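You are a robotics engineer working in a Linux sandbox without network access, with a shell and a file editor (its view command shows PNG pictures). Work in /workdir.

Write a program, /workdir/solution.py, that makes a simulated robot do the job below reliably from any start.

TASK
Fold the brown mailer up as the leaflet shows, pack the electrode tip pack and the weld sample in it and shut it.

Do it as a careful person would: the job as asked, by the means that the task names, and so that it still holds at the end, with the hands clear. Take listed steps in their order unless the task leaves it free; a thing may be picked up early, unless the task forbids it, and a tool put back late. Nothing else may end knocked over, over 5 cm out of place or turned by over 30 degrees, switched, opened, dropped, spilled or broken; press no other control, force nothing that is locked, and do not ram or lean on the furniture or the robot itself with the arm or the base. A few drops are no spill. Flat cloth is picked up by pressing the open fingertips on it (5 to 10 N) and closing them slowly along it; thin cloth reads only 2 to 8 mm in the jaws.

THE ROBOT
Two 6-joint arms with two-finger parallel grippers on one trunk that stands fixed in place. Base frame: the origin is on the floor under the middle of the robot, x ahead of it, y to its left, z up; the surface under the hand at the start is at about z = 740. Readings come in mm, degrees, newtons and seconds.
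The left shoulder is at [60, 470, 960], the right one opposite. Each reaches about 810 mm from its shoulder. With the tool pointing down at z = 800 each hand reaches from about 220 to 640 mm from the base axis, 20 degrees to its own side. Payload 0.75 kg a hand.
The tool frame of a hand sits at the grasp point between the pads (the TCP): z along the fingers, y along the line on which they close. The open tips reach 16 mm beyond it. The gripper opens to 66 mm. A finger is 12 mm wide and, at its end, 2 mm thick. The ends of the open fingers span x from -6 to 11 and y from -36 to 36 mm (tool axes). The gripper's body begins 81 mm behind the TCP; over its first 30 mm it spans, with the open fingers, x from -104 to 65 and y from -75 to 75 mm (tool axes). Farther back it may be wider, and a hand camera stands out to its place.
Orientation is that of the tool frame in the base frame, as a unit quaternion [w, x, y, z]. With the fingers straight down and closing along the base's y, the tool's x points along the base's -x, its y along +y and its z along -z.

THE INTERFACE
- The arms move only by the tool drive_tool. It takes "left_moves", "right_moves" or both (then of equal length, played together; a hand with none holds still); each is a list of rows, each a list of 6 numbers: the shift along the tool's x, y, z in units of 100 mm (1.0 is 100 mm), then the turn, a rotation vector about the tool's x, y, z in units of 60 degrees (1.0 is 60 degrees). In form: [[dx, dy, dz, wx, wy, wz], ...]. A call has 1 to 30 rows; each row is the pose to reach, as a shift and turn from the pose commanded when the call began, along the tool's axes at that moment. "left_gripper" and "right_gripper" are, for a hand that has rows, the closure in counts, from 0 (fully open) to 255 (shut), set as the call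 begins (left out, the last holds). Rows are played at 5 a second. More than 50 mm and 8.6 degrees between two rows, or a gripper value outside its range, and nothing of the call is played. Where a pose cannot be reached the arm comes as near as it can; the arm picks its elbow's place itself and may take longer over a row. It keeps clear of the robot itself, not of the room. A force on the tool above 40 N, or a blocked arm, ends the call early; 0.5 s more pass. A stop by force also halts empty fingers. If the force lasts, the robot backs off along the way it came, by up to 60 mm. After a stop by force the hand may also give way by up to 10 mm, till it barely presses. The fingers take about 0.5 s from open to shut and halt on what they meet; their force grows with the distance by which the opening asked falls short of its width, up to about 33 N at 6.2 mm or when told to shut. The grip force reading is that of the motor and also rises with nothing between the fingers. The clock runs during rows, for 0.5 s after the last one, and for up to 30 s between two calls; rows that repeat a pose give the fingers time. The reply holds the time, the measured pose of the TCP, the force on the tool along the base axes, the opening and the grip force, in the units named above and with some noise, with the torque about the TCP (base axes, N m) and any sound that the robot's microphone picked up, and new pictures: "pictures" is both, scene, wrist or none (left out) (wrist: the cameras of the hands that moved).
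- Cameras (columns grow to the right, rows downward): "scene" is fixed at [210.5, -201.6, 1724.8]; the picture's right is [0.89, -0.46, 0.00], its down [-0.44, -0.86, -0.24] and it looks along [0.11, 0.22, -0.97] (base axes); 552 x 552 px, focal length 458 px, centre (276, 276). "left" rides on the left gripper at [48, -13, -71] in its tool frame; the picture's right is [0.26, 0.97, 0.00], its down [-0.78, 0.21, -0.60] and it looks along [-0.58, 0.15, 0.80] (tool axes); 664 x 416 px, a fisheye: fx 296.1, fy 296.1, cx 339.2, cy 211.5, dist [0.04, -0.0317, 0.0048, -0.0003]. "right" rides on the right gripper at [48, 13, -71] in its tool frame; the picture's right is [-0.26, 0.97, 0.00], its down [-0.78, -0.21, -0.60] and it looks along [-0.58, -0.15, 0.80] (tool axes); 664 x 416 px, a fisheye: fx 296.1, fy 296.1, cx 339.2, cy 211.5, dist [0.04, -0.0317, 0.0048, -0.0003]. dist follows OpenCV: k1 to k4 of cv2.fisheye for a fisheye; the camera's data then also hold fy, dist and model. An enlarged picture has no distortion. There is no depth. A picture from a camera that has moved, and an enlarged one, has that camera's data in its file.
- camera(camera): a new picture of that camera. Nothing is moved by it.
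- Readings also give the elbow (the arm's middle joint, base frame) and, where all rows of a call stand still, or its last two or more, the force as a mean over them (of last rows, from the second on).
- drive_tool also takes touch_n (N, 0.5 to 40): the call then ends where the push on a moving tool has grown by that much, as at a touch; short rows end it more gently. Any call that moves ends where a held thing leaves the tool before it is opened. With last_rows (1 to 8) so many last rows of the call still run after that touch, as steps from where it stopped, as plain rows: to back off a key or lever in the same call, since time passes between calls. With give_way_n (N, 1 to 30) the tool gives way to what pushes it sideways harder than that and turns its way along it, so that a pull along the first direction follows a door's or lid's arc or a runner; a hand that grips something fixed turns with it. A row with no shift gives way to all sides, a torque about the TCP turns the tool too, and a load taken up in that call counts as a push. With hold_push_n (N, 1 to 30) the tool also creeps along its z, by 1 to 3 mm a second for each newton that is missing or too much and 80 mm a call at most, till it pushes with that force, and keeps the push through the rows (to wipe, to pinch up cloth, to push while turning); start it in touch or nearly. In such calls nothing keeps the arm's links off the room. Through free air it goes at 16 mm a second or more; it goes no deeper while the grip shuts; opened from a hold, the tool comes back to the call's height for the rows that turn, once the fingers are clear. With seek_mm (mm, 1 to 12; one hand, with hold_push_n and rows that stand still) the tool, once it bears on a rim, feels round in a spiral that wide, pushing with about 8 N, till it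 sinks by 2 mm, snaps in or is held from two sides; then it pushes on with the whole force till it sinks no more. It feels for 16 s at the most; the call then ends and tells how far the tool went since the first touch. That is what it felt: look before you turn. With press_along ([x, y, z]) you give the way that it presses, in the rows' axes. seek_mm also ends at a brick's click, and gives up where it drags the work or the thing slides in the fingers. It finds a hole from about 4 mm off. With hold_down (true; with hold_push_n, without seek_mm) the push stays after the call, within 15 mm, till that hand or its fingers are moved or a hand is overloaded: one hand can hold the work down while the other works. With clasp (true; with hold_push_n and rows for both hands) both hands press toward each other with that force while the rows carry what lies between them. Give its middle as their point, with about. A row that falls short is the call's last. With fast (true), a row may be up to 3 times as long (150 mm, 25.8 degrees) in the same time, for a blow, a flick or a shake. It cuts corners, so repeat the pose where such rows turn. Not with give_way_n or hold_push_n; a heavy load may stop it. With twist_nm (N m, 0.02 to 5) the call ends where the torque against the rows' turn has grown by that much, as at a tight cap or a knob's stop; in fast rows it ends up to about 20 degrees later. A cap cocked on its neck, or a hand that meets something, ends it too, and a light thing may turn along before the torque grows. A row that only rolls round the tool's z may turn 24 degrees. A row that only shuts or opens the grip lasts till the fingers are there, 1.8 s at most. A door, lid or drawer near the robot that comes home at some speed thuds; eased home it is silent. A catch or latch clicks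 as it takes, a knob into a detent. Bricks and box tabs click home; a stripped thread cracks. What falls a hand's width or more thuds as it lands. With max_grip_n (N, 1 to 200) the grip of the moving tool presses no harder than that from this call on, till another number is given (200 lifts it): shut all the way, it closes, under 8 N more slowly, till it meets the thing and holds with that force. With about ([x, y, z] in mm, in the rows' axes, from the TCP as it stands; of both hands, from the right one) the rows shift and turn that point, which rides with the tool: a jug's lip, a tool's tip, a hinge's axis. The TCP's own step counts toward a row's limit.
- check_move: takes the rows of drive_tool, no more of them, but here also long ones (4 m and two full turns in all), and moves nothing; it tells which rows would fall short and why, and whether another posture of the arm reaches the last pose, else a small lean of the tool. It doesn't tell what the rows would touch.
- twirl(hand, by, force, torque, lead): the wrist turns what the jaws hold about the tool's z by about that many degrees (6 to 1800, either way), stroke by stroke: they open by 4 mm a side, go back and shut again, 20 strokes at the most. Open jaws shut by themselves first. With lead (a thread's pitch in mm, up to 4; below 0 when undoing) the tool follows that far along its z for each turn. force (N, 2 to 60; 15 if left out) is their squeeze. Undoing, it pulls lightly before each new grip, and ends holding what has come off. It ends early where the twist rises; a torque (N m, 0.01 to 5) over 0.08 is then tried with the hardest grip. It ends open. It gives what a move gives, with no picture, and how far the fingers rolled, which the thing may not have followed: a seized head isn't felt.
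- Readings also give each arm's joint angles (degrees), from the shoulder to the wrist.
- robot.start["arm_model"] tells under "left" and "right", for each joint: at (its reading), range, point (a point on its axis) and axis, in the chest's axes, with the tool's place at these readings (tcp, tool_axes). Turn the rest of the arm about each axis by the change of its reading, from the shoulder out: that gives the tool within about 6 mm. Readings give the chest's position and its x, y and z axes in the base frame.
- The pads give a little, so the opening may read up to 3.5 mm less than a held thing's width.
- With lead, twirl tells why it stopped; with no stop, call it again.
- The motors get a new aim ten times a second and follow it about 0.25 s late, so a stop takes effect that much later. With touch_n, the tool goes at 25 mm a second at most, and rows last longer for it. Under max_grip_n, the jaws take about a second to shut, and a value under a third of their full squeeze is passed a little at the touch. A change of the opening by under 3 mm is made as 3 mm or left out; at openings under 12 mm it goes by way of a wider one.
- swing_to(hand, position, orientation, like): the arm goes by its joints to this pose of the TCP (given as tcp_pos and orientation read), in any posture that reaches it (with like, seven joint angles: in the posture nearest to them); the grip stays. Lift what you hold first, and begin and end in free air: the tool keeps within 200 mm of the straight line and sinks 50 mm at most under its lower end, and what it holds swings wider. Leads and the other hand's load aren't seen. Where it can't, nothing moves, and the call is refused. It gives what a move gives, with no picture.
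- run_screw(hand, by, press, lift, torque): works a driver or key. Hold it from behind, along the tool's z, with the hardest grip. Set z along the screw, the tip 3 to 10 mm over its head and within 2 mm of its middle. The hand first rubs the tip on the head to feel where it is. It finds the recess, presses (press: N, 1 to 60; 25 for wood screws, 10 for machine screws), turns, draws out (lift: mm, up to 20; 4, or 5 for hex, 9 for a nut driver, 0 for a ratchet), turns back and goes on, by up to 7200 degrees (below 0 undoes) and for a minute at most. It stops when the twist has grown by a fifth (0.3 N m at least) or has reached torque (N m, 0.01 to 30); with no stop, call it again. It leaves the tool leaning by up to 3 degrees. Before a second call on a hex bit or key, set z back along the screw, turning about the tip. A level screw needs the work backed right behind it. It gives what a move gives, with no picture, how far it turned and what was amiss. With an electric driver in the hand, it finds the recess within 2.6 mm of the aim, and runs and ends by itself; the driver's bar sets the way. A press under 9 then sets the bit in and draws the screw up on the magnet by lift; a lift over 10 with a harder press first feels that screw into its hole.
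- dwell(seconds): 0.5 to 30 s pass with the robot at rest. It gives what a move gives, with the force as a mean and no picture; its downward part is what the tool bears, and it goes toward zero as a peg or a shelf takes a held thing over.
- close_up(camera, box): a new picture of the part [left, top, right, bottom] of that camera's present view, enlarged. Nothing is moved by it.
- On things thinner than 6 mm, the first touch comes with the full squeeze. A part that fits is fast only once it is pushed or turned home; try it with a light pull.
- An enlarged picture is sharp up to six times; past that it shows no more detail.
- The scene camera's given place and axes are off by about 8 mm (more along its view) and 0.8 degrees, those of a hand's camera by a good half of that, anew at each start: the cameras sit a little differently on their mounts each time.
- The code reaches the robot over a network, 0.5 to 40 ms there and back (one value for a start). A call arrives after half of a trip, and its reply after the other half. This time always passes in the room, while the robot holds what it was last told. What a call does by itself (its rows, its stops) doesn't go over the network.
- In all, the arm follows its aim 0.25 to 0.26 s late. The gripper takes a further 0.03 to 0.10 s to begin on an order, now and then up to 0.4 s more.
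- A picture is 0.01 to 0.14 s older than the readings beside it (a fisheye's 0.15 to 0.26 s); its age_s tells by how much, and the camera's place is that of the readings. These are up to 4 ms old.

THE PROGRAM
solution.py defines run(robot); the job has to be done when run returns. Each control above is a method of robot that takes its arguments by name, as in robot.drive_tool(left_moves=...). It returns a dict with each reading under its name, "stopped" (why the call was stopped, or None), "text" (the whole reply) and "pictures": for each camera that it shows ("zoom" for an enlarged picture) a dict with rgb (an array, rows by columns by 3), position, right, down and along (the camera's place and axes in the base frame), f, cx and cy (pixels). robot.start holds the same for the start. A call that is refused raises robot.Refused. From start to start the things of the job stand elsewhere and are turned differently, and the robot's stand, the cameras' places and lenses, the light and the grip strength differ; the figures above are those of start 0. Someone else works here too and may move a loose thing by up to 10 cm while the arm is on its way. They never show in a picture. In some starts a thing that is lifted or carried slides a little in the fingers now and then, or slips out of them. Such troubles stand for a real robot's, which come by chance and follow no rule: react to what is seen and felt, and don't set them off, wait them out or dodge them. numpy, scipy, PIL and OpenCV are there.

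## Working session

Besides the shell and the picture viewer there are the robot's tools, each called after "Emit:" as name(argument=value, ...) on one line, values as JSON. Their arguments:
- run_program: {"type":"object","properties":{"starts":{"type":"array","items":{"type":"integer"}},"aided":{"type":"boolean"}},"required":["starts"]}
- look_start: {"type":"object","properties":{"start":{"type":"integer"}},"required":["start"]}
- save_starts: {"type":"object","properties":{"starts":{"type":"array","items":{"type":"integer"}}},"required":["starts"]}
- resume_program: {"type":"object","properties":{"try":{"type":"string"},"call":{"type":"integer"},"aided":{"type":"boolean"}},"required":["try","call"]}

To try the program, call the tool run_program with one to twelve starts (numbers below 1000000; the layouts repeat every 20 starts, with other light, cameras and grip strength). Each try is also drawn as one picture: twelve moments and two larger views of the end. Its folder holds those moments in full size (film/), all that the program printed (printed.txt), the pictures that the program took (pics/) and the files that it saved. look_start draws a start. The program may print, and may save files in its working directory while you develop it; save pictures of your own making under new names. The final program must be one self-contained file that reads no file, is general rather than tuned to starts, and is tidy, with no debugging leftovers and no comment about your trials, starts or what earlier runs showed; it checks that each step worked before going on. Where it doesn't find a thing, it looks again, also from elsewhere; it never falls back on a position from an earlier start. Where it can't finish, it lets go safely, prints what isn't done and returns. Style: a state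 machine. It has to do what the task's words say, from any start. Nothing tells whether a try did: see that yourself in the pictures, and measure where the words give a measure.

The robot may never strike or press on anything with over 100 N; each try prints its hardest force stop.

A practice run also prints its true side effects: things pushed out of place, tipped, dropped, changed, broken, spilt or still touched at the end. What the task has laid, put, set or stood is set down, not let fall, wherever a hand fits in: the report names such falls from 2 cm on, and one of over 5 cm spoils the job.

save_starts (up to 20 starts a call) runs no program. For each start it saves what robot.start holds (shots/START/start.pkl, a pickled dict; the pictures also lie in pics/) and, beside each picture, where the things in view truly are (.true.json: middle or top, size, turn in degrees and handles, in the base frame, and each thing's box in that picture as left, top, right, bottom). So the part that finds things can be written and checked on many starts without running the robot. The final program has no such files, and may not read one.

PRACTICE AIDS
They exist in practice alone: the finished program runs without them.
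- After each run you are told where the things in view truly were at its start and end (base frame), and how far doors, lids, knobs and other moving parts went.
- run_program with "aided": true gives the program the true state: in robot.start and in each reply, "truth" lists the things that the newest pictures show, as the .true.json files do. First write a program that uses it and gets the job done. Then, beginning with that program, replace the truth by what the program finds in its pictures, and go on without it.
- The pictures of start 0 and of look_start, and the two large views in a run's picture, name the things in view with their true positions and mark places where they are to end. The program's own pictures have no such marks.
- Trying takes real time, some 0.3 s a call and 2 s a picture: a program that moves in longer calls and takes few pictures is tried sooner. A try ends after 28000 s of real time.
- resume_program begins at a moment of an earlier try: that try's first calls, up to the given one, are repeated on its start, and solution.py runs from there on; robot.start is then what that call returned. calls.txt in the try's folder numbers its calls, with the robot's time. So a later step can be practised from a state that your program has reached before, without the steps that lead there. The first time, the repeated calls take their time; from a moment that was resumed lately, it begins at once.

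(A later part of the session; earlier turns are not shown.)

```bash
cd /workdir; cat dev/rig.py
```

```text
from see import *
from collections import Counter
from contextlib import suppress
from functools import partial
from typing import Callable, NamedTuple

# ---------------------------------------------------------------- arms

SIDES = {'left': 1, 'right': -1}
TIP = 16.0
OPEN = 66.0


class Trouble(Exception):
    """A step did not do what it should."""


class Slipped(Trouble):
    """What the jaws held has left them."""


class Arm:
    """One arm: its calibrated kinematics and the command that its soft joints follow."""

    STIFFNESS = np.array([2.5, 4.6, 4.2, 0.7, 2.0, 0.3])
    SAG = np.array([0, 1.2, 0.42, 0, 0.1, 0])
    PLAY = np.array([0.2, 1.12, 0.6, 0.35, 0.28, 0.35])
    REVERSAL = np.array([0.06, 0.1, 0.1, 0.3, 0.3, 0.3])
    WRISTS = [(q4, q5, q6) for q4, q5 in ((0, 60), (90, 40), (-90, 40), (0, -40), (90, -40), (-90, -40))
              for q6 in (-130, 0, 130)]

    def __init__(self, start, side):
        self.side, self.kin = side, Kin(start, side)
        self.offset = np.zeros(6)
        self.mount = inv(read_pose(start, side)) @ camera_pose(start['pictures'][side])
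        self.sag, self.play = self.SAG.copy(), self.PLAY.copy()
        self.push = np.zeros(3)
        self.update(start)
        self.resume()

    def update(self, reply):
        self.read = read_pose(reply, self.side)
        self.q, _ = self.kin.ik(self.read, np.array(reply[self.side + '_joint angles'])[Kin.USED])
        self.opening = reply[self.side + '_opening']
        self.pinching = reply[self.side + '_grip_force'] > 8 and self.opening > 0.8
        self.force = np.array(reply.get(self.side + '_mean force', reply[self.side + '_wrist_force']))

    def resume(self):
        """After a stop the robot holds the arm where it is."""
        self.cmd, self.goal_q = self.kin.fk(self.q - self.sag), self.q.copy()
        self.drift, self.load = np.zeros(6), np.zeros(3)

    @property
    def T(self):
        return self.kin.fk(self.q + self.offset)

    @property
    def goal(self):
        return self.kin.fk(self.goal_q + self.offset)

    def solve(self, T, seed):
        q, err = self.kin.ik(T, seed + self.offset)
        return q - self.offset, err

    def track(self, poses, q):
        """The joint goals for poses that follow each other closely, or None if the arm cannot keep to them."""
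        out = []
        for T in poses:
            new, err = self.solve(T, q)
            if err > 1 or np.abs(new - q).max() > 30:
                return None
            out.append(q := new)
        return out

    def postures(self, way):
        """The postures at the start of a way from which all of it stays clear of joint limits and of the straight wrist, best first."""
        poses = [T for A, B in zip(way, way[1:]) for T in between(A, B, count(A, B, 40, 8))]
        tried, ranked = [], []
        for wrist in self.WRISTS:
            q, err = self.solve(way[0], np.r_[50, 30, 90, wrist])
            if err > 0.5 or any(np.abs(q - other).max() < 5 for other in tried):
                continue
            tried.append(q)
            rest = self.track(poses, q)
            if rest is not None:
                Q = np.array([q] + rest)
                room = min((Q - self.kin.range[:, 0]).min(), (self.kin.range[:, 1] - Q).min(), np.abs(Q[:, 4]).min() - 9)
                if room > 2:
                    ranked.append((np.abs(q - self.goal_q)[3:].max() / 40 + 3 * (q[4] < 0) - min(room, 14), q))
        return [q for _, q in sorted(ranked, key=lambda entry: entry[0])]

    def commands(self, goals):
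        """The poses to command so that sagging, sticky joints reach these goals and press with the wanted push."""
        out, last = [], self.q
        for q in goals:
            self.drift = np.clip(self.drift + (q - last) / self.REVERSAL, -1, 1)
            self.load = self.load + np.clip(self.push - self.load, -5, 5)
            wind = np.degrees(self.kin.jac(q)[1][:3]).T @ self.load / 1000 / self.STIFFNESS
            out.append(self.kin.fk(q - self.sag + self.play * self.drift + wind))
            last = q
        return out


class Rig:
    """The robot's controls, in terms of true poses of its hands."""

    def __init__(self, robot):
        self.robot = robot
        self.arm = {h: Arm(robot.start, h) for h in SIDES}
        self.scene = camera_pose(robot.start['pictures']['scene'])
        self.heard = []

    def call(self, name, **args):
        try:
            reply = getattr(self.robot, name)(**args)
        except self.robot.Refused as refusal:
            raise Trouble(f'{name} was refused: {refusal}') from None
        if 'left_tcp_pos' in reply:
            for arm in self.arm.values():
                arm.update(reply)
        self.heard += [line for line in reply['text'].split('\n') if line.startswith('heard')]
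        return reply

    def swing(self, h, q):
        """Takes a free hand to a posture by its joints."""
        arm = self.arm[h]
        aim_q = q - arm.sag
        T = arm.kin.fk(aim_q)
        reply = self.call('swing_to', hand=h, position=T[:3, 3].tolist(), like=np.insert(aim_q, 2, 0).tolist(),
                          orientation=Rot.from_matrix(T[:3, :3]).as_quat(scalar_first=True).tolist())
        arm.resume()
        if reply['stopped']:
            raise Trouble(f'the {h} arm was stopped: {reply["stopped"]}')
        arm.cmd, arm.goal_q = T, q

    def play(self, goals, grip=None, pictures='none', **options):
        """Plays the joint goals of one or both hands, one a row."""
        rows = max(map(len, goals.values()))
        for i in range(0, rows, 30):
            for h, qs in goals.items():
                arm = self.arm[h]
                poses = arm.commands(qs[i:i + 30])
                steps = [inv(arm.cmd) @ T for T in poses]
                options[h + '_moves'] = [np.r_[D[:3, 3] / 100, rotvec(D[:3, :3]) / 60].tolist() for D in steps]
                if grip is not None:
                    options[h + '_gripper'] = int(np.clip(round(255 * (1 - grip / OPEN)), 0, 255))
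                arm.cmd, arm.goal_q = poses[-1], qs[i:i + 30][-1]
            reply = self.call('drive_tool', pictures=pictures if i + 30 >= rows else 'none', **options)
            if reply['stopped'] or 'out of reach' in reply['text']:
                for h in goals:
                    self.arm[h].resume()
                told = [line for line in reply['text'].split('\n') if 'stopped' in line or 'reach' in line]
                raise (Slipped if 'left the tool' in reply['text'] else Trouble)('a move was cut short: ' + ' '.join(told))
        return reply

    def together(self, ways, step=22.0, turn=5.0, rest=0, **options):
        """Takes hands along straight lines through their poses; step and turn are the most per row, rest adds rows that stand still."""
        legs = {h: list(zip([self.arm[h].goal, *way], way)) for h, way in ways.items()}
        counts = np.max([[count(A, B, step, turn) for A, B in pairs] for pairs in legs.values()], axis=0)
        goals = {}
        for h, pairs in legs.items():
            arm = self.arm[h]
            qs = arm.track([T for (A, B), n in zip(pairs, counts) for T in between(A, B, n)], arm.goal_q)
            if qs is None:
                raise Trouble(f'the {h} hand cannot reach {ways[h][-1][:3, 3].round()}')
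            qs = qs or [arm.goal_q]
            goals[h] = qs + qs[-1:] * rest
        return self.play(goals, **options)

    def move(self, h, *way, **options):
        return self.together({h: way}, **options)

    def squeeze(self, h, T, grip, **options):
        """Narrows the jaws on card that yields, which the robot may take for a slip, while the hand goes to a pose."""
        for _ in range(3):
            try:
                return self.move(h, T, grip=grip, **options)
            except Slipped:
                pass
        return self.move(h, T, grip=grip, **options)

    def press(self, newtons, *hands, inward=0):
        """Makes hands press down, and toward the other hand, where they stand; with 0 they stop pressing."""
        for h in hands:
            self.arm[h].push = np.array([0, -SIDES[h] * inward, -newtons], float)
        self.together({h: [] for h in hands}, rest=int(max(np.abs(self.arm[h].push - self.arm[h].load).max() for h in hands) / 5))

    def hand_view(self, h):
        if self.arm[h].opening < OPEN - 5:
            self.move(h, grip=OPEN, rest=2)
        self.call('dwell', seconds=0.5)
        picture, arm = self.call('camera', camera=h)['pictures'][h], self.arm[h]
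        return View(picture, arm.T @ arm.mount, HAND_SLACK)

    def scene_view(self, point=None, radius=None):
        """The scene camera's whole picture, or an enlargement of what lies round a point."""
        if point is None:
            return View(self.call('camera', camera='scene')['pictures']['scene'], self.scene, SCENE_SLACK)
        whole = View(self.robot.start['pictures']['scene'], self.scene, SCENE_SLACK)
        size = np.array(whole.card.shape[::-1])
        half = min(radius * whole.f[0] / np.linalg.norm(point - self.scene[:3, 3]), size.min() / 2)
        middle = np.clip(whole.project(point), half, size - half)
        box = np.r_[middle - half, middle + half].astype(int).tolist()
        return View(self.call('close_up', camera='scene', box=box)['pictures']['zoom'], self.scene, SCENE_SLACK)


def count(A, B, step, turn):
    return max(1, int(np.ceil(max(np.array(gap(A, B)) / [step, turn]) - 1e-3)))


def between(A, B, n):
    return [blend(A, B, i / n) for i in range(1, n + 1)]


def hand_pose(h, frame, u, v, z, lean=0, roll=0, turn=0, back=0, pitch=0, finger=0):
    """A pose of a hand in a frame on the table; the two hands mirror each other.

    The middle between the fingertips is u ahead, v to the hand's own side and z up. The hand leans outward by lean and
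    toward the robot by back; pitch then tips all of it toward the robot and turn swings it about the upright.
    At roll 0 its camera is outside and it closes along u.
    With finger, the point that far outward along the closing line is placed instead of the middle.
    """
    k = SIDES[h]
    R = (rot([0, 0, 1], k * turn) @ rot([0, 1, 0], -pitch) @ rot([1, 0, 0], -k * lean) @ rot([0, 1, 0], -back)
         @ aim([0, 0, -1], [k, 0, 0]) @ rot([0, 0, 1], k * roll))
    outward = R[:, 1] * np.sign(k * R[1, 1] - R[2, 1])
    return frame @ pose(R, np.array([u, k * v, z]) - TIP * R[:, 2] - finger * outward)
```

```bash
cd /workdir; sed -n 1,330p dev/job.py
```

```text
from rig import *

# ---------------------------------------------------------------- the job

BENCH = pose(None, [0, 0, TABLE])
OTHER = {'left': 'right', 'right': 'left'}
TAG = {'left': 'L', 'right': 'R'}
FACING = flat(380, 0, -90)
LID_CREASE = (47.5, 59.3)
LID = 89.6
PACK, WELD = 'electrode tip pack', 'weld sample'
GRIP_WIDTH = {PACK: 50, WELD: 24}
RELEASE_Z = {PACK: 19, WELD: 29}
# The front and the top of the robot's plate, and points on a shut hand's hull.
PLATE = (185.0, 825.0)
HAND = np.array([(x, side * y, TIP - behind) for side in (1, -1) for x, y, behind in (
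    (0, 2, 0), (-15, 12, 25), (15, 12, 25), (-24, 23, 50), (22, 23, 50), (-24, 76, 90), (16, 76, 90), (-24, 38, 90),
    (62, 22, 88), (-100, 24, 110), (-118, 24, 137))])
# Distances and tilts from which a hand's camera looks: like the working postures for calibrating, from above otherwise.
CALIBRATION_LOOKS = [(300, dict(lean=12)), (220, dict(lean=35)), (200, dict(lean=55)), (230, dict(lean=40, pitch=-35)),
                     (200, dict(lean=40, pitch=20)), (220, dict(lean=8, roll=-90)), (220, dict(roll=-90, back=30)),
                     (220, dict(lean=52, roll=-90)), (290, dict(lean=30, roll=-90))]
LOOKS = [(330, dict(lean=10)), (360, dict(lean=25, roll=-90)), (400, dict(lean=25, pitch=15))]
# Places on the flat blank where a fingertip may press to slide it.
SPOTS = np.array([(x, y, 0) for x in (-180, -115, -55, 0, 55, 115, 180) for y in (-25, 0, 25)]
                 + [(x, y, 0) for x in (-50, 0, 50) for y in (-72, 75, 125, 170, 215)])


def polar(v, z, r, angle, behind=0.0):
    """The point at r from a crease (v, z) on a flap that is folded by angle from pointing outward, and behind its middle plane."""
    a = np.radians(angle)
    return v + r * np.cos(a) + behind * np.sin(a), z + r * np.sin(a) - behind * np.cos(a)


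def ramp(x, *knots):
    return float(np.interp(x, knots[0::2], knots[1::2]))


class Bench:
    """What is known of the things on the table, and the looks and moves that the states share."""

    def __init__(self, robot):
        self.rig = Rig(robot)
        self.arm = self.rig.arm
        self.M = None
        self.shape = dict.fromkeys(list(PANELS)[1:], 0.0)
        self.items, self.exit, self.carried = {}, {}, {}

    def at(self, h, u, v, z, *args, **kwargs):
        """A hand pose in the mailer's frame, turned by quarters so that u points away from the robot."""
        quarter = 90 * round(yaw_of(self.M) / 90)
        return hand_pose(h, self.M @ pose(rot([0, 0, 1], -quarter)), u, v, z, *args, **kwargs)

    def clearance(self, h, postures):
        """How near a hand comes to the mailer, to things on the table and to the robot's plate as it swings through postures."""
        arm = self.arm[h]
        hull = HAND + np.outer(np.sign(HAND[:, 1]) * (HAND[:, 2] > -60), [0, arm.opening / 2, 0])
        path = [q for a, b in zip(postures, postures[1:]) for q in np.linspace(a, b, int(np.abs(a - b).max() / 3) + 2)]
        P = np.vstack([apply(arm.kin.fk(q + arm.offset), hull) for q in path])
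        room = min(P[:, 2].min() - TABLE - 16, np.hypot(*np.maximum(P[:, ::2] - PLATE, 0).T).min())
        return room if self.M is None else min(room, cKDTree(card_points(self.M, self.shape)).query(P)[0].min())

    def begin(self, h, *way):
        """Brings a free hand to the start of a way, in a posture that suits all of it, and lifts it over what lies between."""
        arm = self.arm[h]
        postures = arm.postures(way)
        if not postures:
            raise Trouble(f'the {h} hand cannot follow the way from {way[0][:3, 3].round()}')
        q = postures[0]
        above = lambda T, seed, by: arm.solve(pose(None, [0, SIDES[h] * by / 2, by]) @ T, seed)[0]
        routes = [[q]]
        for by in (50, 100):
            first, last = above(arm.goal, arm.goal_q, by), above(way[0], q, by)
            routes += [[last, q], [first, q], [first, last, q]]
        enough = min(25, *(self.clearance(h, [end, end]) - 2 for end in (arm.goal_q, q)))
        for step in max(routes, key=lambda route: min(enough, self.clearance(h, [arm.goal_q, *route]))):
            self.rig.swing(h, step)

    def rest(self, h):
        self.begin(h, hand_pose(h, BENCH, 350, 330, 170, lean=10))

    def look(self, h, target, far, tilt):
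        """Points a hand's camera at a place, or as near it as the arm reaches, from that far away and takes a picture."""
        for aside in (0, 60, 120):
            T = hand_pose(h, BENCH, 0, 0, 0, **tilt)
            spot = self.arm[h].mount[:3, 3] + far * unit([-0.3, 0, 1])
            T[:3, 3] = target + [-aside / 2, SIDES[h] * aside, 0] - T[:3, :3] @ spot
            T = raised(T, max(TABLE + 70 - T[2, 3], 0))
            if near(T, self.arm[h].goal, 20, 2):
                break
            if self.arm[h].postures([T]):
                self.begin(h, T)
                break
        return self.rig.hand_view(h)

    def locate(self, hands=SIDES, guesses=({},), doubtful=()):
        """Measures where the mailer is and how its panels stand; a poor fit makes the hands look from elsewhere."""
        middle = apply(self.M, [0, 0, 30])
        for far, tilt in LOOKS:
            views = [self.look(h, middle, far, tilt) for h in hands] + [self.rig.scene_view(middle, 270)]
            fit = fit_mailer(views, self.M, [self.shape | guess for guess in guesses], doubtful)
            if fit:
                self.M, self.shape = fit
                return
        raise Trouble('the mailer was not recognised')

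    def confirm(self, h):
        """Looks again with the free hand once the other one holds the mailer."""
        before = self.M
        self.locate([h])
        if not near(before, self.M, 16, 9):
            raise Trouble('the mailer has moved')

    def survey(self, names):
        """Finds items anywhere on the table; the one that shows more orange is the tip pack."""
        views = []
        for x in (470, 320, 400):
            views += [self.look(h, np.array([x, 270 * k, TABLE]), 380, dict(roll=-90, lean=8)) for h, k in SIDES.items()]
            views.append(self.rig.scene_view())
            if x == 470:
                continue
            taken, found = card_points(self.M, self.shape), []
            for _ in names:
                fit, item = max((search_item(views, flat(380, y, 0), 210, taken) for y in (-380, 0, 380)), key=lambda f: f[0])
                taken = np.vstack([taken, apply(item, np.mgrid[-50:51:5, -25:26:5, :1].reshape(3, -1).T)])
                found += [item] if fit > 0.65 else []
            if len(found) == len(names):
                found.sort(key=lambda item: -orange_share(views, item))
                self.items.update({name: found[0 if name == PACK else -1] for name in names})
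                return
        raise Trouble(f'the {" or the ".join(names)} was not found')

    def hold_flat(self, h, u, v, lean=35, turn=0, grip=25):
        """Presses two fingertips on a panel that lies on the table; a hand that already presses steps over to the new place."""
        at = lambda out, z: self.at(h, u, v + out, z, lean, turn=turn)
        if self.arm[h].push.any():
            self.rig.press(0, h)
            self.rig.move(h, raised(self.arm[h].goal, 18), step=8)
        else:
            self.begin(h, at(50, 120), at(0, 6), at(0, 60) if turn else at(-75, 6))
        self.exit[h] = [at(0, 12), backed(at(0, 20), 130)]
        self.rig.move(h, at(0, 60 if turn else 24), at(0, 18), grip=grip)
        self.rig.move(h, at(0, 6), step=4)
        self.rig.press(14, h, inward=3)

    def hold_front(self, h, v=36, z=40, lean=35):
        """Pinches the front wall from above, which keeps it upright, and presses the mailer on the table."""
        grasp = self.at(h, -46.5, v, z, lean)
        self.exit[h] = [backed(grasp, 40), backed(grasp, 115)]
        self.begin(h, self.exit[h][1], grasp)
        self.rig.move(h, self.exit[h][0], grip=40)
        self.rig.move(h, grasp, step=12)
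        self.rig.squeeze(h, grasp, 0, rest=4)
        self.rig.press(8, h)

    def hold_rim(self, h):
        """Presses two fingertips on the outer edge of a side wall, where the lid passes them."""
        at = lambda v, z: self.at(h, 0, v, z, 24)
        self.exit[h] = [at(88, 75), at(140, 150)]
        self.begin(h, at(140, 150), at(84, 60))
        self.rig.move(h, at(90, 85), grip=54)
        self.rig.move(h, at(84, 72), at(84, 61), step=5)
        self.rig.press(14, h, inward=4)
        if self.lag(h)[1] < -7:
            raise Trouble('the fingertips missed the side wall')

    def let_go(self, h):
        self.rig.press(0, h)
        if self.arm[h].pinching:
            self.rig.move(h, grip=30, rest=2)
        self.rig.move(h, *self.exit.pop(h))

    def lag(self, h):
        """How far outward and upward of their goal the fingertips have come to rest."""
        arm = self.arm[h]
        _, y, z = apply(arm.T, [0, 0, TIP]) - apply(arm.goal, [0, 0, TIP])
        return SIDES[h] * y, z

    def back_off(self):
        """After trouble: sets down what is carried, opens the jaws and draws both hands away, the holding one last."""
        for h in sorted(SIDES, key=lambda h: h in self.exit):
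            arm = self.arm[h]
            arm.push = np.zeros(3)
            if h in self.carried and arm.opening > 10:
                with suppress(Trouble):
                    self.rig.move(h, *self.carried[h], step=12)
            with suppress(Trouble):
                self.rig.squeeze(h, arm.goal, min(arm.opening + 25, OPEN), max_grip_n=200, rest=2)
            if arm.goal[2, 3] < TABLE + 200:
                with suppress(Trouble):
                    self.rig.move(h, backed(arm.goal, 50), raised(backed(arm.goal, 80), 30), step=12)
        self.exit, self.carried = {}, {}

    def pick(self, h, name, grasps):
        """Hovers over an item until its picture agrees with where it is thought to be, then grips it; returns the grasp.

        Each entry of grasps holds a hand pose in the item's frame and the poses that are to follow it.
        """
        for _ in range(4):
            item = self.items.pop(name)
            item = flat(*item[:2, 3], wrap(yaw_of(item) - 90, 180))
            ways = ([raised(item @ grasp, 110), item @ grasp, *rest] for grasp, rest in grasps)
            way = next((way for way in ways if self.arm[h].postures(way)), None)
            if way is None:
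                raise Trouble(f'the {name} is out of reach')
            self.begin(h, *way)
            views = [self.rig.hand_view(h), self.rig.scene_view(item[:3, 3], 190)]
            fit, seen = search_item(views, item, 120, card_points(self.M, self.shape))
            if fit < 0.6:
                raise Trouble(f'the {name} is not where it was')
            self.items[name] = seen
            seen = flat(*seen[:2, 3], yaw_of(item) + wrap(yaw_of(seen) - 90 - yaw_of(item), 180))
            if near(seen, item, 15, 12):
                break
        A = seen @ inv(item) @ way[1]
        del self.items[name]
        self.rig.move(h, raised(A, 25))
        self.rig.move(h, A, step=6)
        if self.lag(h)[1] > 4.5:
            raise Trouble(f'the fingers came down on the {name}')
        self.rig.squeeze(h, A, 0, max_grip_n=25, rest=5)
        self.check_grip(h, name)
        return A, way[2:]

    def check_grip(self, h, name):
        if abs(self.arm[h].opening - GRIP_WIDTH[name]) > 6:
            raise Trouble(f'the jaws do not hold the {name}')


class State(NamedTuple):
    aim: str
    done: bool
    action: Callable
    outcomes: list = [{}]
    tries: int = 4


class Job(Bench):
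    """The state machine: each state has a test of whether its work is done, and the first one that is not done runs."""

    def __init__(self, robot):
        super().__init__(robot)
        self.parked, self.clicked, self.packed, self.over_box = set(), set(), set(), set()
        self.lid_hand = None
        self.runs = Counter()

    def states(self):
        """The states in their order; outcomes are the hinge angles that an action may leave, the wanted ones first."""
        s, runs = self.shape, self.runs
        shutting = runs['shut the lid'] > 0 and s['lid'] > 25
        yield State('calibrate the cameras', self.M is not None, self.calibrate, [])
        for name in (WELD, PACK):
            yield State(f'put the {name} aside', name in self.parked, partial(self.park, name), [] if name == WELD else [{}], 5)
        yield State('turn the blank sideways', s['front'] > 30 or near(self.M, self.sideways(), 22, 8), self.turn_sideways, tries=9)
        yield State('raise the front wall', s['front'] > 74 or runs['raise the back wall'], self.raise_front, [{'front': 84, 'back': 12}])
        yield State('raise the back wall', s['back'] > 72 or runs['turn the front to the robot'], self.raise_back, [{'back': 81}])
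        yield State('turn the front to the robot', shutting or near(self.M, FACING, 32, 10), self.face_robot, tries=8)
        for h, t in TAG.items():
            ears = {'fear' + t: 94, 'bear' + t: 94}
            yield State(f'fold the {h} ears', s['outer' + t] > 20 or min(s[ear] for ear in ears) > 75, partial(self.fold_ears, h), [ears])
        for h, t in reversed(TAG.items()):
            aim = f'lock the {h} side wall'
            walls = [dict(zip(('outer' + t, 'top' + t, 'inner' + t), a)) for a in ((90, 83, 97), (45, 48, 63), (50, 0, 0))]
            yield State(aim, s['outer' + t] > 80 and (h in self.clicked or runs[aim] > 1), partial(self.lock_side, h), walls)
        for h, t in TAG.items():
            yield State(f'fold the {h} wing', shutting or s['wing' + t] > 82, partial(self.fold_wing, h), [{'wing' + t: 94}])
        yield State('fold the tuck flap', s['lid'] < -25 or len(self.packed) == 2, self.fold_tuck, [{'lid': -38, 'tuck': 51}])
        for name in (PACK, WELD):
            yield State(f'pack the {name}', name in self.packed, partial(self.pack, name), [{'wingL': 94, 'wingR': 94}], 6)
        yield State('shut the lid', s['lid'] > 86 and s['tuck'] > 78, self.shut_lid, [{'lid': 91, 'tuck': 88}, {'lid': 50, 'tuck': 70}])

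    def attempt(self, aim, action):
        try:
            action()
        except Trouble as trouble:
            print(f'trying to {aim}: {trouble}')
            self.back_off()

    def step(self, state):
        """Runs a state's action and then looks at what came of it."""
        self.runs[state.aim] += 1
        before = self.shape.copy()
        self.attempt(state.aim, state.action)
        if state.outcomes:
            hinges = list(state.outcomes[0])
            guesses = state.outcomes + [{name: before[name] for name in hinges}] * bool(hinges)
            self.attempt('see the mailer', partial(self.locate, guesses=guesses, doubtful=hinges))

    def run(self):
        while (state := next((state for state in self.states() if not state.done), None)) and self.runs[state.aim] < state.tries:
            self.step(state)
        for h in SIDES:
            with suppress(Trouble):
                self.rest(h)
        print(f'not done: could not {state.aim}, nor do what comes after it' if state else 'done: the mailer is folded, packed and shut')

    # ------------------------------------------------------------ getting ready

    def calibrate(self):
        for h in SIDES:
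            self.rest(h)
        M = search_mailer([self.rig.scene_view()], FACING, {}, 300, range(0, 360, 6))
        middle = apply(M, [0, 50, 0])
        calibration = Calibration(self.rig, M)
        if not calibration.add(self.rig.scene_view(middle, 270)):
            raise Trouble('the blank was not found')
        for h, k in SIDES.items():
            target = np.array([np.clip(middle[0], 350, 410), k * max(k * middle[1], -30), TABLE])
            if sum(calibration.add(self.look(h, target, far, tilt), h) for far, tilt in CALIBRATION_LOOKS) < 5:
                raise Trouble(f'the {h} camera saw too little of the blank')
            self.rest(h)
        fit = fit_mailer([self.rig.scene_view(middle, 270)], calibration.M, [{}], ())
        if not fit or not near(fit[0], calibration.M, 3, 1):
            raise Trouble('the blank has moved')
        self.M = calibration.M
        self.lid_hand = 'left' if abs(yaw_of(self.M)) <= 95 else 'right'

    def hand_for(self, name):
        if name not in self.items:
            self.survey([other for other in (PACK, WELD) if other not in self.packed])
        return 'left' if self.items[name][1, 3] > 0 else 'right'

    def park(self, name):
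        """Sets an item down at the side of the table, clear of the blank and of the hands."""
        h = self.hand_for(name)
        others = [item for other, item in self.items.items() if other != name]
        spots = (flat(x, SIDES[h] * y, 0) for x, y in ((400, 385), (400, 500), (500, 385), (310, 450)))
        spot = next(spot for spot in spots if all(gap(spot, item)[0] > 105 for item in others))
        grasps = [hand_pose(h, pose(rot([0, 0, 1], turn)), 0, 0, 9, lean) for lean in (0, 15, -15, 28, -28) for turn in (0, 180)]
        A, (B,) = self.pick(h, name, [(grasp, [spot @ flat(0, 0, turn, 0) @ grasp]) for grasp in grasps for turn in (0, 180)])
```

```bash
cd /workdir; sed -n 330,640p dev/job.py
```

```text
        A, (B,) = self.pick(h, name, [(grasp, [spot @ flat(0, 0, turn, 0) @ grasp]) for grasp in grasps for turn in (0, 180)])
        self.carried[h] = [raised(A, 10), A]
        self.rig.move(h, raised(A, 10), raised(B, 10), B, step=14)
        self.check_grip(h, name)
        self.rig.move(h, grip=OPEN, max_grip_n=200, rest=2)
        del self.carried[h]
        self.rig.move(h, raised(B, 100))
        self.items[name] = spot @ flat(0, 0, 90, 0)
        self.parked.add(name)

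    def sideways(self):
        k = SIDES[self.lid_hand]
        return flat(360, -60 * k, 90 - 90 * k)

    def turn_sideways(self):
        """Slides the flat blank under both hands until the lid lies toward one of them, as far as they reach in one stroke."""
        goal = self.sideways()
        farthest = lambda T: apply(T, RIM)[:, 0].max()
        room = max(farthest(self.M), 585)
        path = [self.M, *between(self.M, goal, count(self.M, goal, 12, 5))]
        path = [pose(None, [min(room - farthest(T), 0), 0, 0]) @ T for T in path]
        tracks = np.array([apply(T, SPOTS) for T in path]) - [0, 0, TABLE]
        for n in range(len(path), 1, -1):
            x, y = tracks[:n, :, 0], tracks[:n, :, 1]
            strain = {h: (np.maximum(np.hypot(x - 60, y - 470 * k) - 520, 0) + 4 * np.maximum(310 - x, x - 480).clip(0)).max(0)
                      for h, k in SIDES.items()}
            apart = (y[:, :, None] - y[:, None, :]).min(0)
            cost = strain['left'][:, None] + strain['right'] + np.abs(apart - 170)
            cost[(apart < 100) | (strain['left'][:, None] > 150) | (strain['right'] > 150)] = np.inf
            if np.isfinite(cost.min()):
                break
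        else:
            raise Trouble('the hands do not reach the blank')
        spots = dict(zip(SIDES, np.unravel_index(cost.argmin(), cost.shape)))
        ways = {h: [hand_pose(h, BENCH, p[0], SIDES[h] * p[1], 6, 40) for p in tracks[:n, i]] for h, i in spots.items()}
        for h, way in ways.items():
            self.begin(h, raised(way[0], 90), *way)
        self.rig.together({h: [raised(way[0], 12)] for h, way in ways.items()}, grip=0)
        self.rig.together({h: way[:1] for h, way in ways.items()}, step=4)
        self.rig.press(7, *SIDES)
        self.rig.together({h: way[1:] for h, way in ways.items()}, rest=2)
        self.M = path[n - 1]
        self.rig.press(0, *SIDES)
        self.rig.together({h: [raised(way[-1], 90)] for h, way in ways.items()})

    # ------------------------------------------------------------ folding

    def lift_edge(self, h, u, edge, crease, angle):
        """Raises panels off the table: a fingertip bears on their cut edge and takes it round the crease."""
        at = lambda v, z: self.at(h, u, v, z, 8, -90, finger=23)
        reach = edge - crease
        self.begin(h, at(edge + 8, 110), at(edge - 10, 0), at(crease + 30, 45), at(edge + 30, 110))
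        self.rig.move(h, at(edge + 8, 10), grip=46)
        self.rig.move(h, at(edge + 8, -3), step=3)
        floor = self.lag(h)[1] - 3
        self.rig.move(h, at(edge + 6, floor - 1), at(edge - 6, floor - 1), step=3, rest=1)
        crease += self.lag(h)[0] - 6
        self.rig.move(h, *(at(*polar(crease, floor - 1, reach - 6, a)) for a in (2, 4, 6)), step=3)
        self.rig.move(h, *(at(*polar(crease, floor - 1, reach - 6, a)) for a in range(8, angle + 1, 4)), step=6)
        self.rig.move(h, at(*polar(crease, 0, reach + 14, angle)), at(edge + 30, 110), step=14)

    def raise_front(self):
        """Creases the back wall so that a finger gets under the front wall, and bends that far past upright: card springs back."""
        holder, h = self.lid_hand, OTHER[self.lid_hand]
        at = lambda v, z, finger: self.at(h, 28, v, z, 52, -90, finger=finger)
        arc = lambda a, r: at(*polar(46.5, CARD / 2, r, a, 3), 20)
        lying = self.shape['front'] < 30
        self.hold_flat(holder, 28, 64 if lying else 30)
        if lying:
            self.shape['back'] = 0
            self.confirm(h)
            self.lift_edge(h, 28, 104.3, -46.5, 36)
        self.begin(h, at(150, 110, 33), at(96, 4, 33), arc(90, 40), arc(155, 40))
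        self.rig.move(h, at(125, 25, 33), at(112, 4, 33), grip=OPEN if lying else 40)
        if lying:
            self.rig.move(h, at(92, 4, 33), step=8)
            tilt = [at(*polar(-46.5, 4, 136, a), 33) for a in range(0, 31, 6)]
            self.rig.move(h, *tilt[1:], *tilt[-2:0:-1], at(94, 4, 33), step=15)
            self.hold_flat(holder, 28, -8)
            self.rig.move(h, arc(10, 47), grip=40, step=6)
            self.rig.move(h, *(arc(a, ramp(a, 10, 47, 45, 42)) for a in range(15, 96, 10)), *(arc(a, 44) for a in (75, 55, 35)), step=9)
            self.hold_flat(holder, 28, 30)
        else:
            self.rig.move(h, arc(15, 46), arc(30, 44), step=9)
        self.rig.move(h, *(arc(a, 42) for a in range(48, 149, 10)), step=9, rest=3)
        self.rig.call('dwell', seconds=10)
        self.rig.move(h, *(arc(a, 42) for a in range(145, 60, -10)), at(130, 110, 20), step=14)
        self.shape['front'] = 84
        self.let_go(holder)

    def raise_back(self):
        """Shut fingers go under the lid and bend the back wall far past upright, while the other hand holds a side flap down."""
        h = self.lid_hand
        self.hold_flat(OTHER[h], 139, 18, lean=51, turn=-14, grip=0)
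        self.confirm(h)
        at = lambda v, z, lean=50: self.at(h, ramp(v, 110, 55, 170, 32), v, z, lean)
        radius = lambda a: ramp(a, 5, 184, 15, 178, 20, 168, 25, 142, 30, 110, 35, 95, 45, 88, 130, 85, 150, 72)
        lean = lambda a: ramp(a, 5, 50, 10, 58, 20, 76, 25, 82, 30, 79, 45, 68, 90, 55, 160, 35)
        over = [at(*polar(46.5, CARD / 2, radius(a), a, 6), lean(a)) for a in range(5, 161, 5)]
        self.begin(h, at(290, 110), at(255, 10), *over)
        self.rig.move(h, at(255, 10), grip=0)
        self.rig.move(h, *over, step=12, rest=3)
        self.rig.call('dwell', seconds=15)
        self.rig.move(h, *over[:9:-2], at(200, 150), step=14)
        self.shape['back'] = 81
        self.let_go(OTHER[h])

    def face_robot(self):
        """Takes the mailer by its front wall to the middle of the table, with that wall toward the robot."""
        wall = apply(self.M, [0, -46.5, 0])
        h = OTHER[self.lid_hand] if abs(wrap(yaw_of(self.M) + 90)) > 40 else 'left' if wall[1] > 0 else 'right'
        grasp = hand_pose(h, pose(rot([0, 0, 1], 90)), -46.5, 35, 36)
        way = [T @ grasp for T in (self.M, *between(self.M, FACING, 8))]
        self.begin(h, raised(way[0], 90), *way, raised(way[-1], 90))
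        self.rig.move(h, raised(way[0], 35), grip=44)
        self.rig.move(h, way[0], step=12)
        self.rig.squeeze(h, way[0], 0, rest=4)
        try:
            self.rig.move(h, *way[1:], step=12, turn=4, rest=2)
        finally:
            moved = self.arm[h].T @ inv(grasp)
            self.M = flat(*moved[:2, 3], yaw_of(moved))
        self.rig.move(h, grip=36, rest=2)
        self.rig.move(h, raised(way[-1], 90))

    def fold_flap(self, h, flap):
        """One finger sweeps an ear or a wing round its upright crease; then the jaws pinch it flat on its wall."""
        s, crease, lean, z = {'fear': (1, 79.9, 50, 24), 'bear': (-1, 79.9, 64, 35), 'wing': (-1, 72, 66, 88)}[flap]
        frames = panel_frames(self.shape)
        tipped = frames['lid'] @ inv(panel_frames({'back': 90})['lid']) if flap == 'wing' else np.eye(4)
        at = lambda v, across, up=0: self.M @ tipped @ inv(self.M) @ self.at(h, s * (across - 22), v, z + up, lean)
        sweep = [at(*polar(crease, -46.5, 29, e, 5)) for e in range(-45, 121, 15)] + [at(crease - 20, -23.5)]
        self.begin(h, at(190, -72, 70), *sweep, at(150, -20, 70))
        self.rig.move(h, at(140, -72, 5), grip=44)
        self.rig.move(h, *sweep, step=9)
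        self.rig.squeeze(h, sweep[-1], 0, rest=8)
        self.rig.move(h, grip=50, rest=2)
        self.rig.move(h, at(125, -20), at(190, -20, 70), step=14)
        self.shape[flap + TAG[h]] = 94

    def fold_ears(self, h):
        ears = [ear for ear in ('fear', 'bear') if self.shape[ear + TAG[h]] <= 75]
        self.hold_front(OTHER[h])
        self.confirm(h)
        for ear in ears:
            self.fold_flap(h, ear)
        self.let_go(OTHER[h])

    def raise_side(self, h):
        """The holding hand lifts the mailer's front so that a finger gets under the side flap and bends it up."""
        low = lambda v, z: self.at(h, -25, v, z, 52, -90, finger=33)
        arc = lambda a: low(*polar(83.2, CARD / 2, ramp(a, 5, 96, 45, 78), a, 3))
        self.begin(h, low(270, 110), low(180, 4), arc(45), arc(90), arc(35), low(230, 70))
        self.rig.move(h, low(240, 25), low(222, 4), grip=OPEN)
        held = self.arm[OTHER[h]].goal
        self.rig.press(0, OTHER[h])
        self.rig.move(OTHER[h], raised(held, 25), step=8, rest=1)
        self.rig.move(h, low(182, 4), step=8)
        self.rig.move(OTHER[h], held, step=8)
        self.rig.press(8, OTHER[h])
        self.rig.move(h, *(arc(a) for a in range(10, 91, 10)), step=9, rest=4)
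        self.rig.move(h, *(arc(a) for a in range(80, 29, -10)), low(240, 70), step=14)
        self.shape['outer' + TAG[h]] = 48

    def roll_side(self, h):
        """One finger rolls the inner wall over the ears while the other backs the outer wall; then the jaws press the tab home."""
        def at(v, z, lean, finger):
            return self.at(h, ramp(lean, 6, 4, 16, -10), v, z, lean, -90, back=ramp(lean, 10, 32, 28, 0), finger=finger)
        upper = lambda v, z, lean: at(v, z, lean, -23)
        lower = lambda z, lean, opening: at(86.5, z, lean, opening / 2)
        if self.shape['inner' + TAG[h]] < 30:
            opening, start = 46, [upper(225, 100, 55), upper(200, 75, 55)]
            rise = [upper(*polar(83.2, CARD / 2, 97, a, 3), 55) for a in (34, 45, 60, 75, 90)] + [upper(60, 87, 50)]
        else:
            opening, start = OPEN, [at(200, 90, 55, 33), at(160, 20, 55, 33)]
            rise = [at(*polar(83.2, CARD / 2, 47, a, 3), 55, 33) for a in (25, 45, 60, 75, 88)] + [at(86.5, 44, 40, 33)]
        over = [lower(43, 36, 46), lower(39, 28, 46), lower(34, 16, 46), lower(30, 6, 46)]
        self.begin(h, *start, *rise, *over, lower(5, -2, 10), lower(130, 10, 10))
        self.rig.move(h, start[1], grip=opening)
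        self.rig.move(h, *rise, step=9)
        self.rig.squeeze(h, over[0], 46, step=7, turn=4)
        self.rig.move(h, *over[1:], step=7, turn=4)
        for z, lean, opening in ((25, 2, 39), (22, -2, 26)):
            self.rig.squeeze(h, lower(z, lean, opening), opening, step=4, rest=1)
        for force in (10, 7, 13):
            self.rig.squeeze(h, lower(22, -2, 8), 0, rest=4, max_grip_n=200)
            self.rig.squeeze(h, lower(22, 0, 9), 16, rest=1)
            self.rig.squeeze(h, lower(42, 0, 9), 16, step=7, rest=1)
            self.rig.squeeze(h, lower(42, 0, 9), 0, rest=6, max_grip_n=force)
            self.rig.squeeze(h, lower(12, 0, 9), 0, step=3, rest=1)
            if any('click' in sound for sound in self.rig.heard):
                self.clicked.add(h)
                break
            self.rig.squeeze(h, lower(24, -2, 9), 18, rest=2, max_grip_n=200)
        self.rig.squeeze(h, lower(26, 0, 9), 26, rest=2, max_grip_n=200)
        self.rig.move(h, lower(80, 2, 9), lower(130, 10, 9))

    def lock_side(self, h):
        self.clicked.discard(h)
        self.hold_front(OTHER[h])
        self.confirm(h)
        self.rig.heard.clear()
        if self.shape['outer' + TAG[h]] < 30:
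            self.raise_side(h)
        self.roll_side(h)
        self.rest(h)
        self.let_go(OTHER[h])

    def fold_wing(self, h):
        self.hold_front(OTHER[h], 44, 45, 38)
        self.confirm(h)
        self.fold_flap(h, 'wing')
        self.let_go(OTHER[h])

    def fold_tuck(self):
        """Pinches the tuck flap from above and takes it backward: that folds it, and bends the lid out of the hands' way."""
        h = 'right'
        self.hold_front(OTHER[h], 44, 45, 38)
        self.confirm(h)

        def at(lid, tuck, r=22):
            u, z = polar(*polar(*LID_CREASE, LID, 90 + lid), r, 90 + lid + tuck)
            return self.at(h, u, 30 + 0.5 * (r - 22), z, 28, pitch=lid + tuck)
        now = self.shape['back'] + self.shape['lid'] - 90, self.shape['tuck']
        bend = [at(*now)] + [at(-a, ramp(a, 0, 0, 40, 40, 80, 100)) for a in range(10, 81, 10) if -a < now[0]]
        self.begin(h, at(*now, 100), *bend, at(-45, 57, 100))
        self.rig.move(h, at(*now, 65), grip=50)
        self.rig.move(h, bend[0], step=12)
        self.rig.squeeze(h, bend[0], 0, rest=4)
        self.rig.move(h, *bend[1:], step=9, rest=10)
        self.rig.move(h, at(-60, 75), at(-45, 57), step=9)
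        self.rig.move(h, grip=44, rest=2)
        self.rig.move(h, at(-45, 57, 100))
        self.shape.update(lid=-38, tuck=51)
        self.let_go(OTHER[h])

    # ------------------------------------------------------------ packing and shutting

    def pack(self, name):
        """Carries an item past the front of the wings and sets it down in the mailer, the sample on top of the pack."""
        try:
            h = self.hand_for(name)
        except Trouble:
            if name not in self.over_box:
                raise
            self.packed.add(name)
            return
        self.rest(OTHER[h])
        way = [self.at(h, u, v, z, 12) for u, v, z in ((-30, 200, 30), (-42, 165, 95), (-42, 10, 95), (1, 0, 85))]
        B = self.at(h, 1, 0, RELEASE_Z[name], 12)
        grasps = [hand_pose(h, pose(rot([0, 0, 1], turn)), 0, 0, 9, 12) for turn in (0, 180)]
        A, _ = self.pick(h, name, [(grasp, [*way, B]) for grasp in grasps])
        self.carried[h] = [raised(A, 90), A]
        self.rig.move(h, raised(A, 20), *way[:2], step=16)
        self.check_grip(h, name)
        self.carried[h] = [*way[::-1], raised(A, 20), A]
        self.over_box.add(name)
        self.rig.move(h, *way[2:], raised(B, 20), step=14)
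        self.rig.move(h, B, step=5, rest=1)
        self.check_grip(h, name)
        self.rig.move(h, grip=self.arm[h].opening + 7, max_grip_n=200, rest=2)
        del self.carried[h]
        self.packed.add(name)
        self.rig.move(h, *way[:0:-1], step=16)

    def shut_lid(self):
        """One finger brings the lid down while the other curls the tuck flap in behind the front wall."""
        h, opening = 'right', 44
        self.hold_rim(OTHER[h])
        self.confirm(h)
        on_lid = lambda lid, r, behind=CARD / 2: np.array(polar(*LID_CREASE, r, 90 + lid, behind))

        def at(point, pitch, lean):
            u, z = polar(*point, 6 * np.sin(np.radians(lean)), 90 + pitch)
            return self.at(h, u, ramp(lean, 45, 40, 70, 55), z, lean, pitch=pitch)

        def wedge(lid, tuck):
            lower = np.array(polar(*on_lid(lid, LID, 0), 26, 90 + lid + tuck, CARD / 2))
            upper = min((on_lid(lid, r) for r in range(25, 88)), key=lambda p: abs(np.linalg.norm(p - lower) - opening))
            return at((lower + upper) / 2, np.degrees(np.arctan2(*(upper - lower)[::-1])), 45)
        lid = self.shape['lid']
        push = [at(on_lid(a, 68, 4), -40, ramp(a, -45, 72, 20, 50)) for a in range(-60, 46, 15) if a > min(lid - 35, 20)]
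        curl = [wedge(45, tuck) for tuck in range(0, 121, 15)]
        enter = [wedge(a, 120) for a in (52, 59, 66)]
        down = [wedge(a, tuck) for a, tuck in ((69, 105), (72, 80), (75, 50), (78, 20), (84, 0), (91, 0))]
        if lid > 68 and self.shape['tuck'] > 78:
            self.begin(h, raised(down[-1], 110), down[-1])
            self.rig.move(h, wedge(60, 0), grip=opening)
            down = [wedge(a, 0) for a in (70, 80, 91)]
        else:
            aside = lambda out, up: pose(None, [0, SIDES[h] * out, up]) @ push[0]
            self.begin(h, aside(105, 35), *push, *curl, *enter, *down, raised(down[-1], 80))
            self.rig.move(h, aside(45, 0), grip=0)
            self.rig.move(h, *push, step=12)
            self.rig.move(h, grip=opening, rest=2)
            self.rig.move(h, *curl, step=6)
            self.rig.move(h, *enter, step=5, rest=1)
        self.rig.move(h, *down, step=5)
        self.rig.press(8, h)
        self.rig.call('dwell', seconds=8)
        self.rig.press(0, h)
        self.rig.move(h, raised(down[-1], 20), step=5)
        self.rig.move(h, raised(down[-1], 110))
        self.let_go(OTHER[h])


def run(robot):
    Job(robot).run()
```

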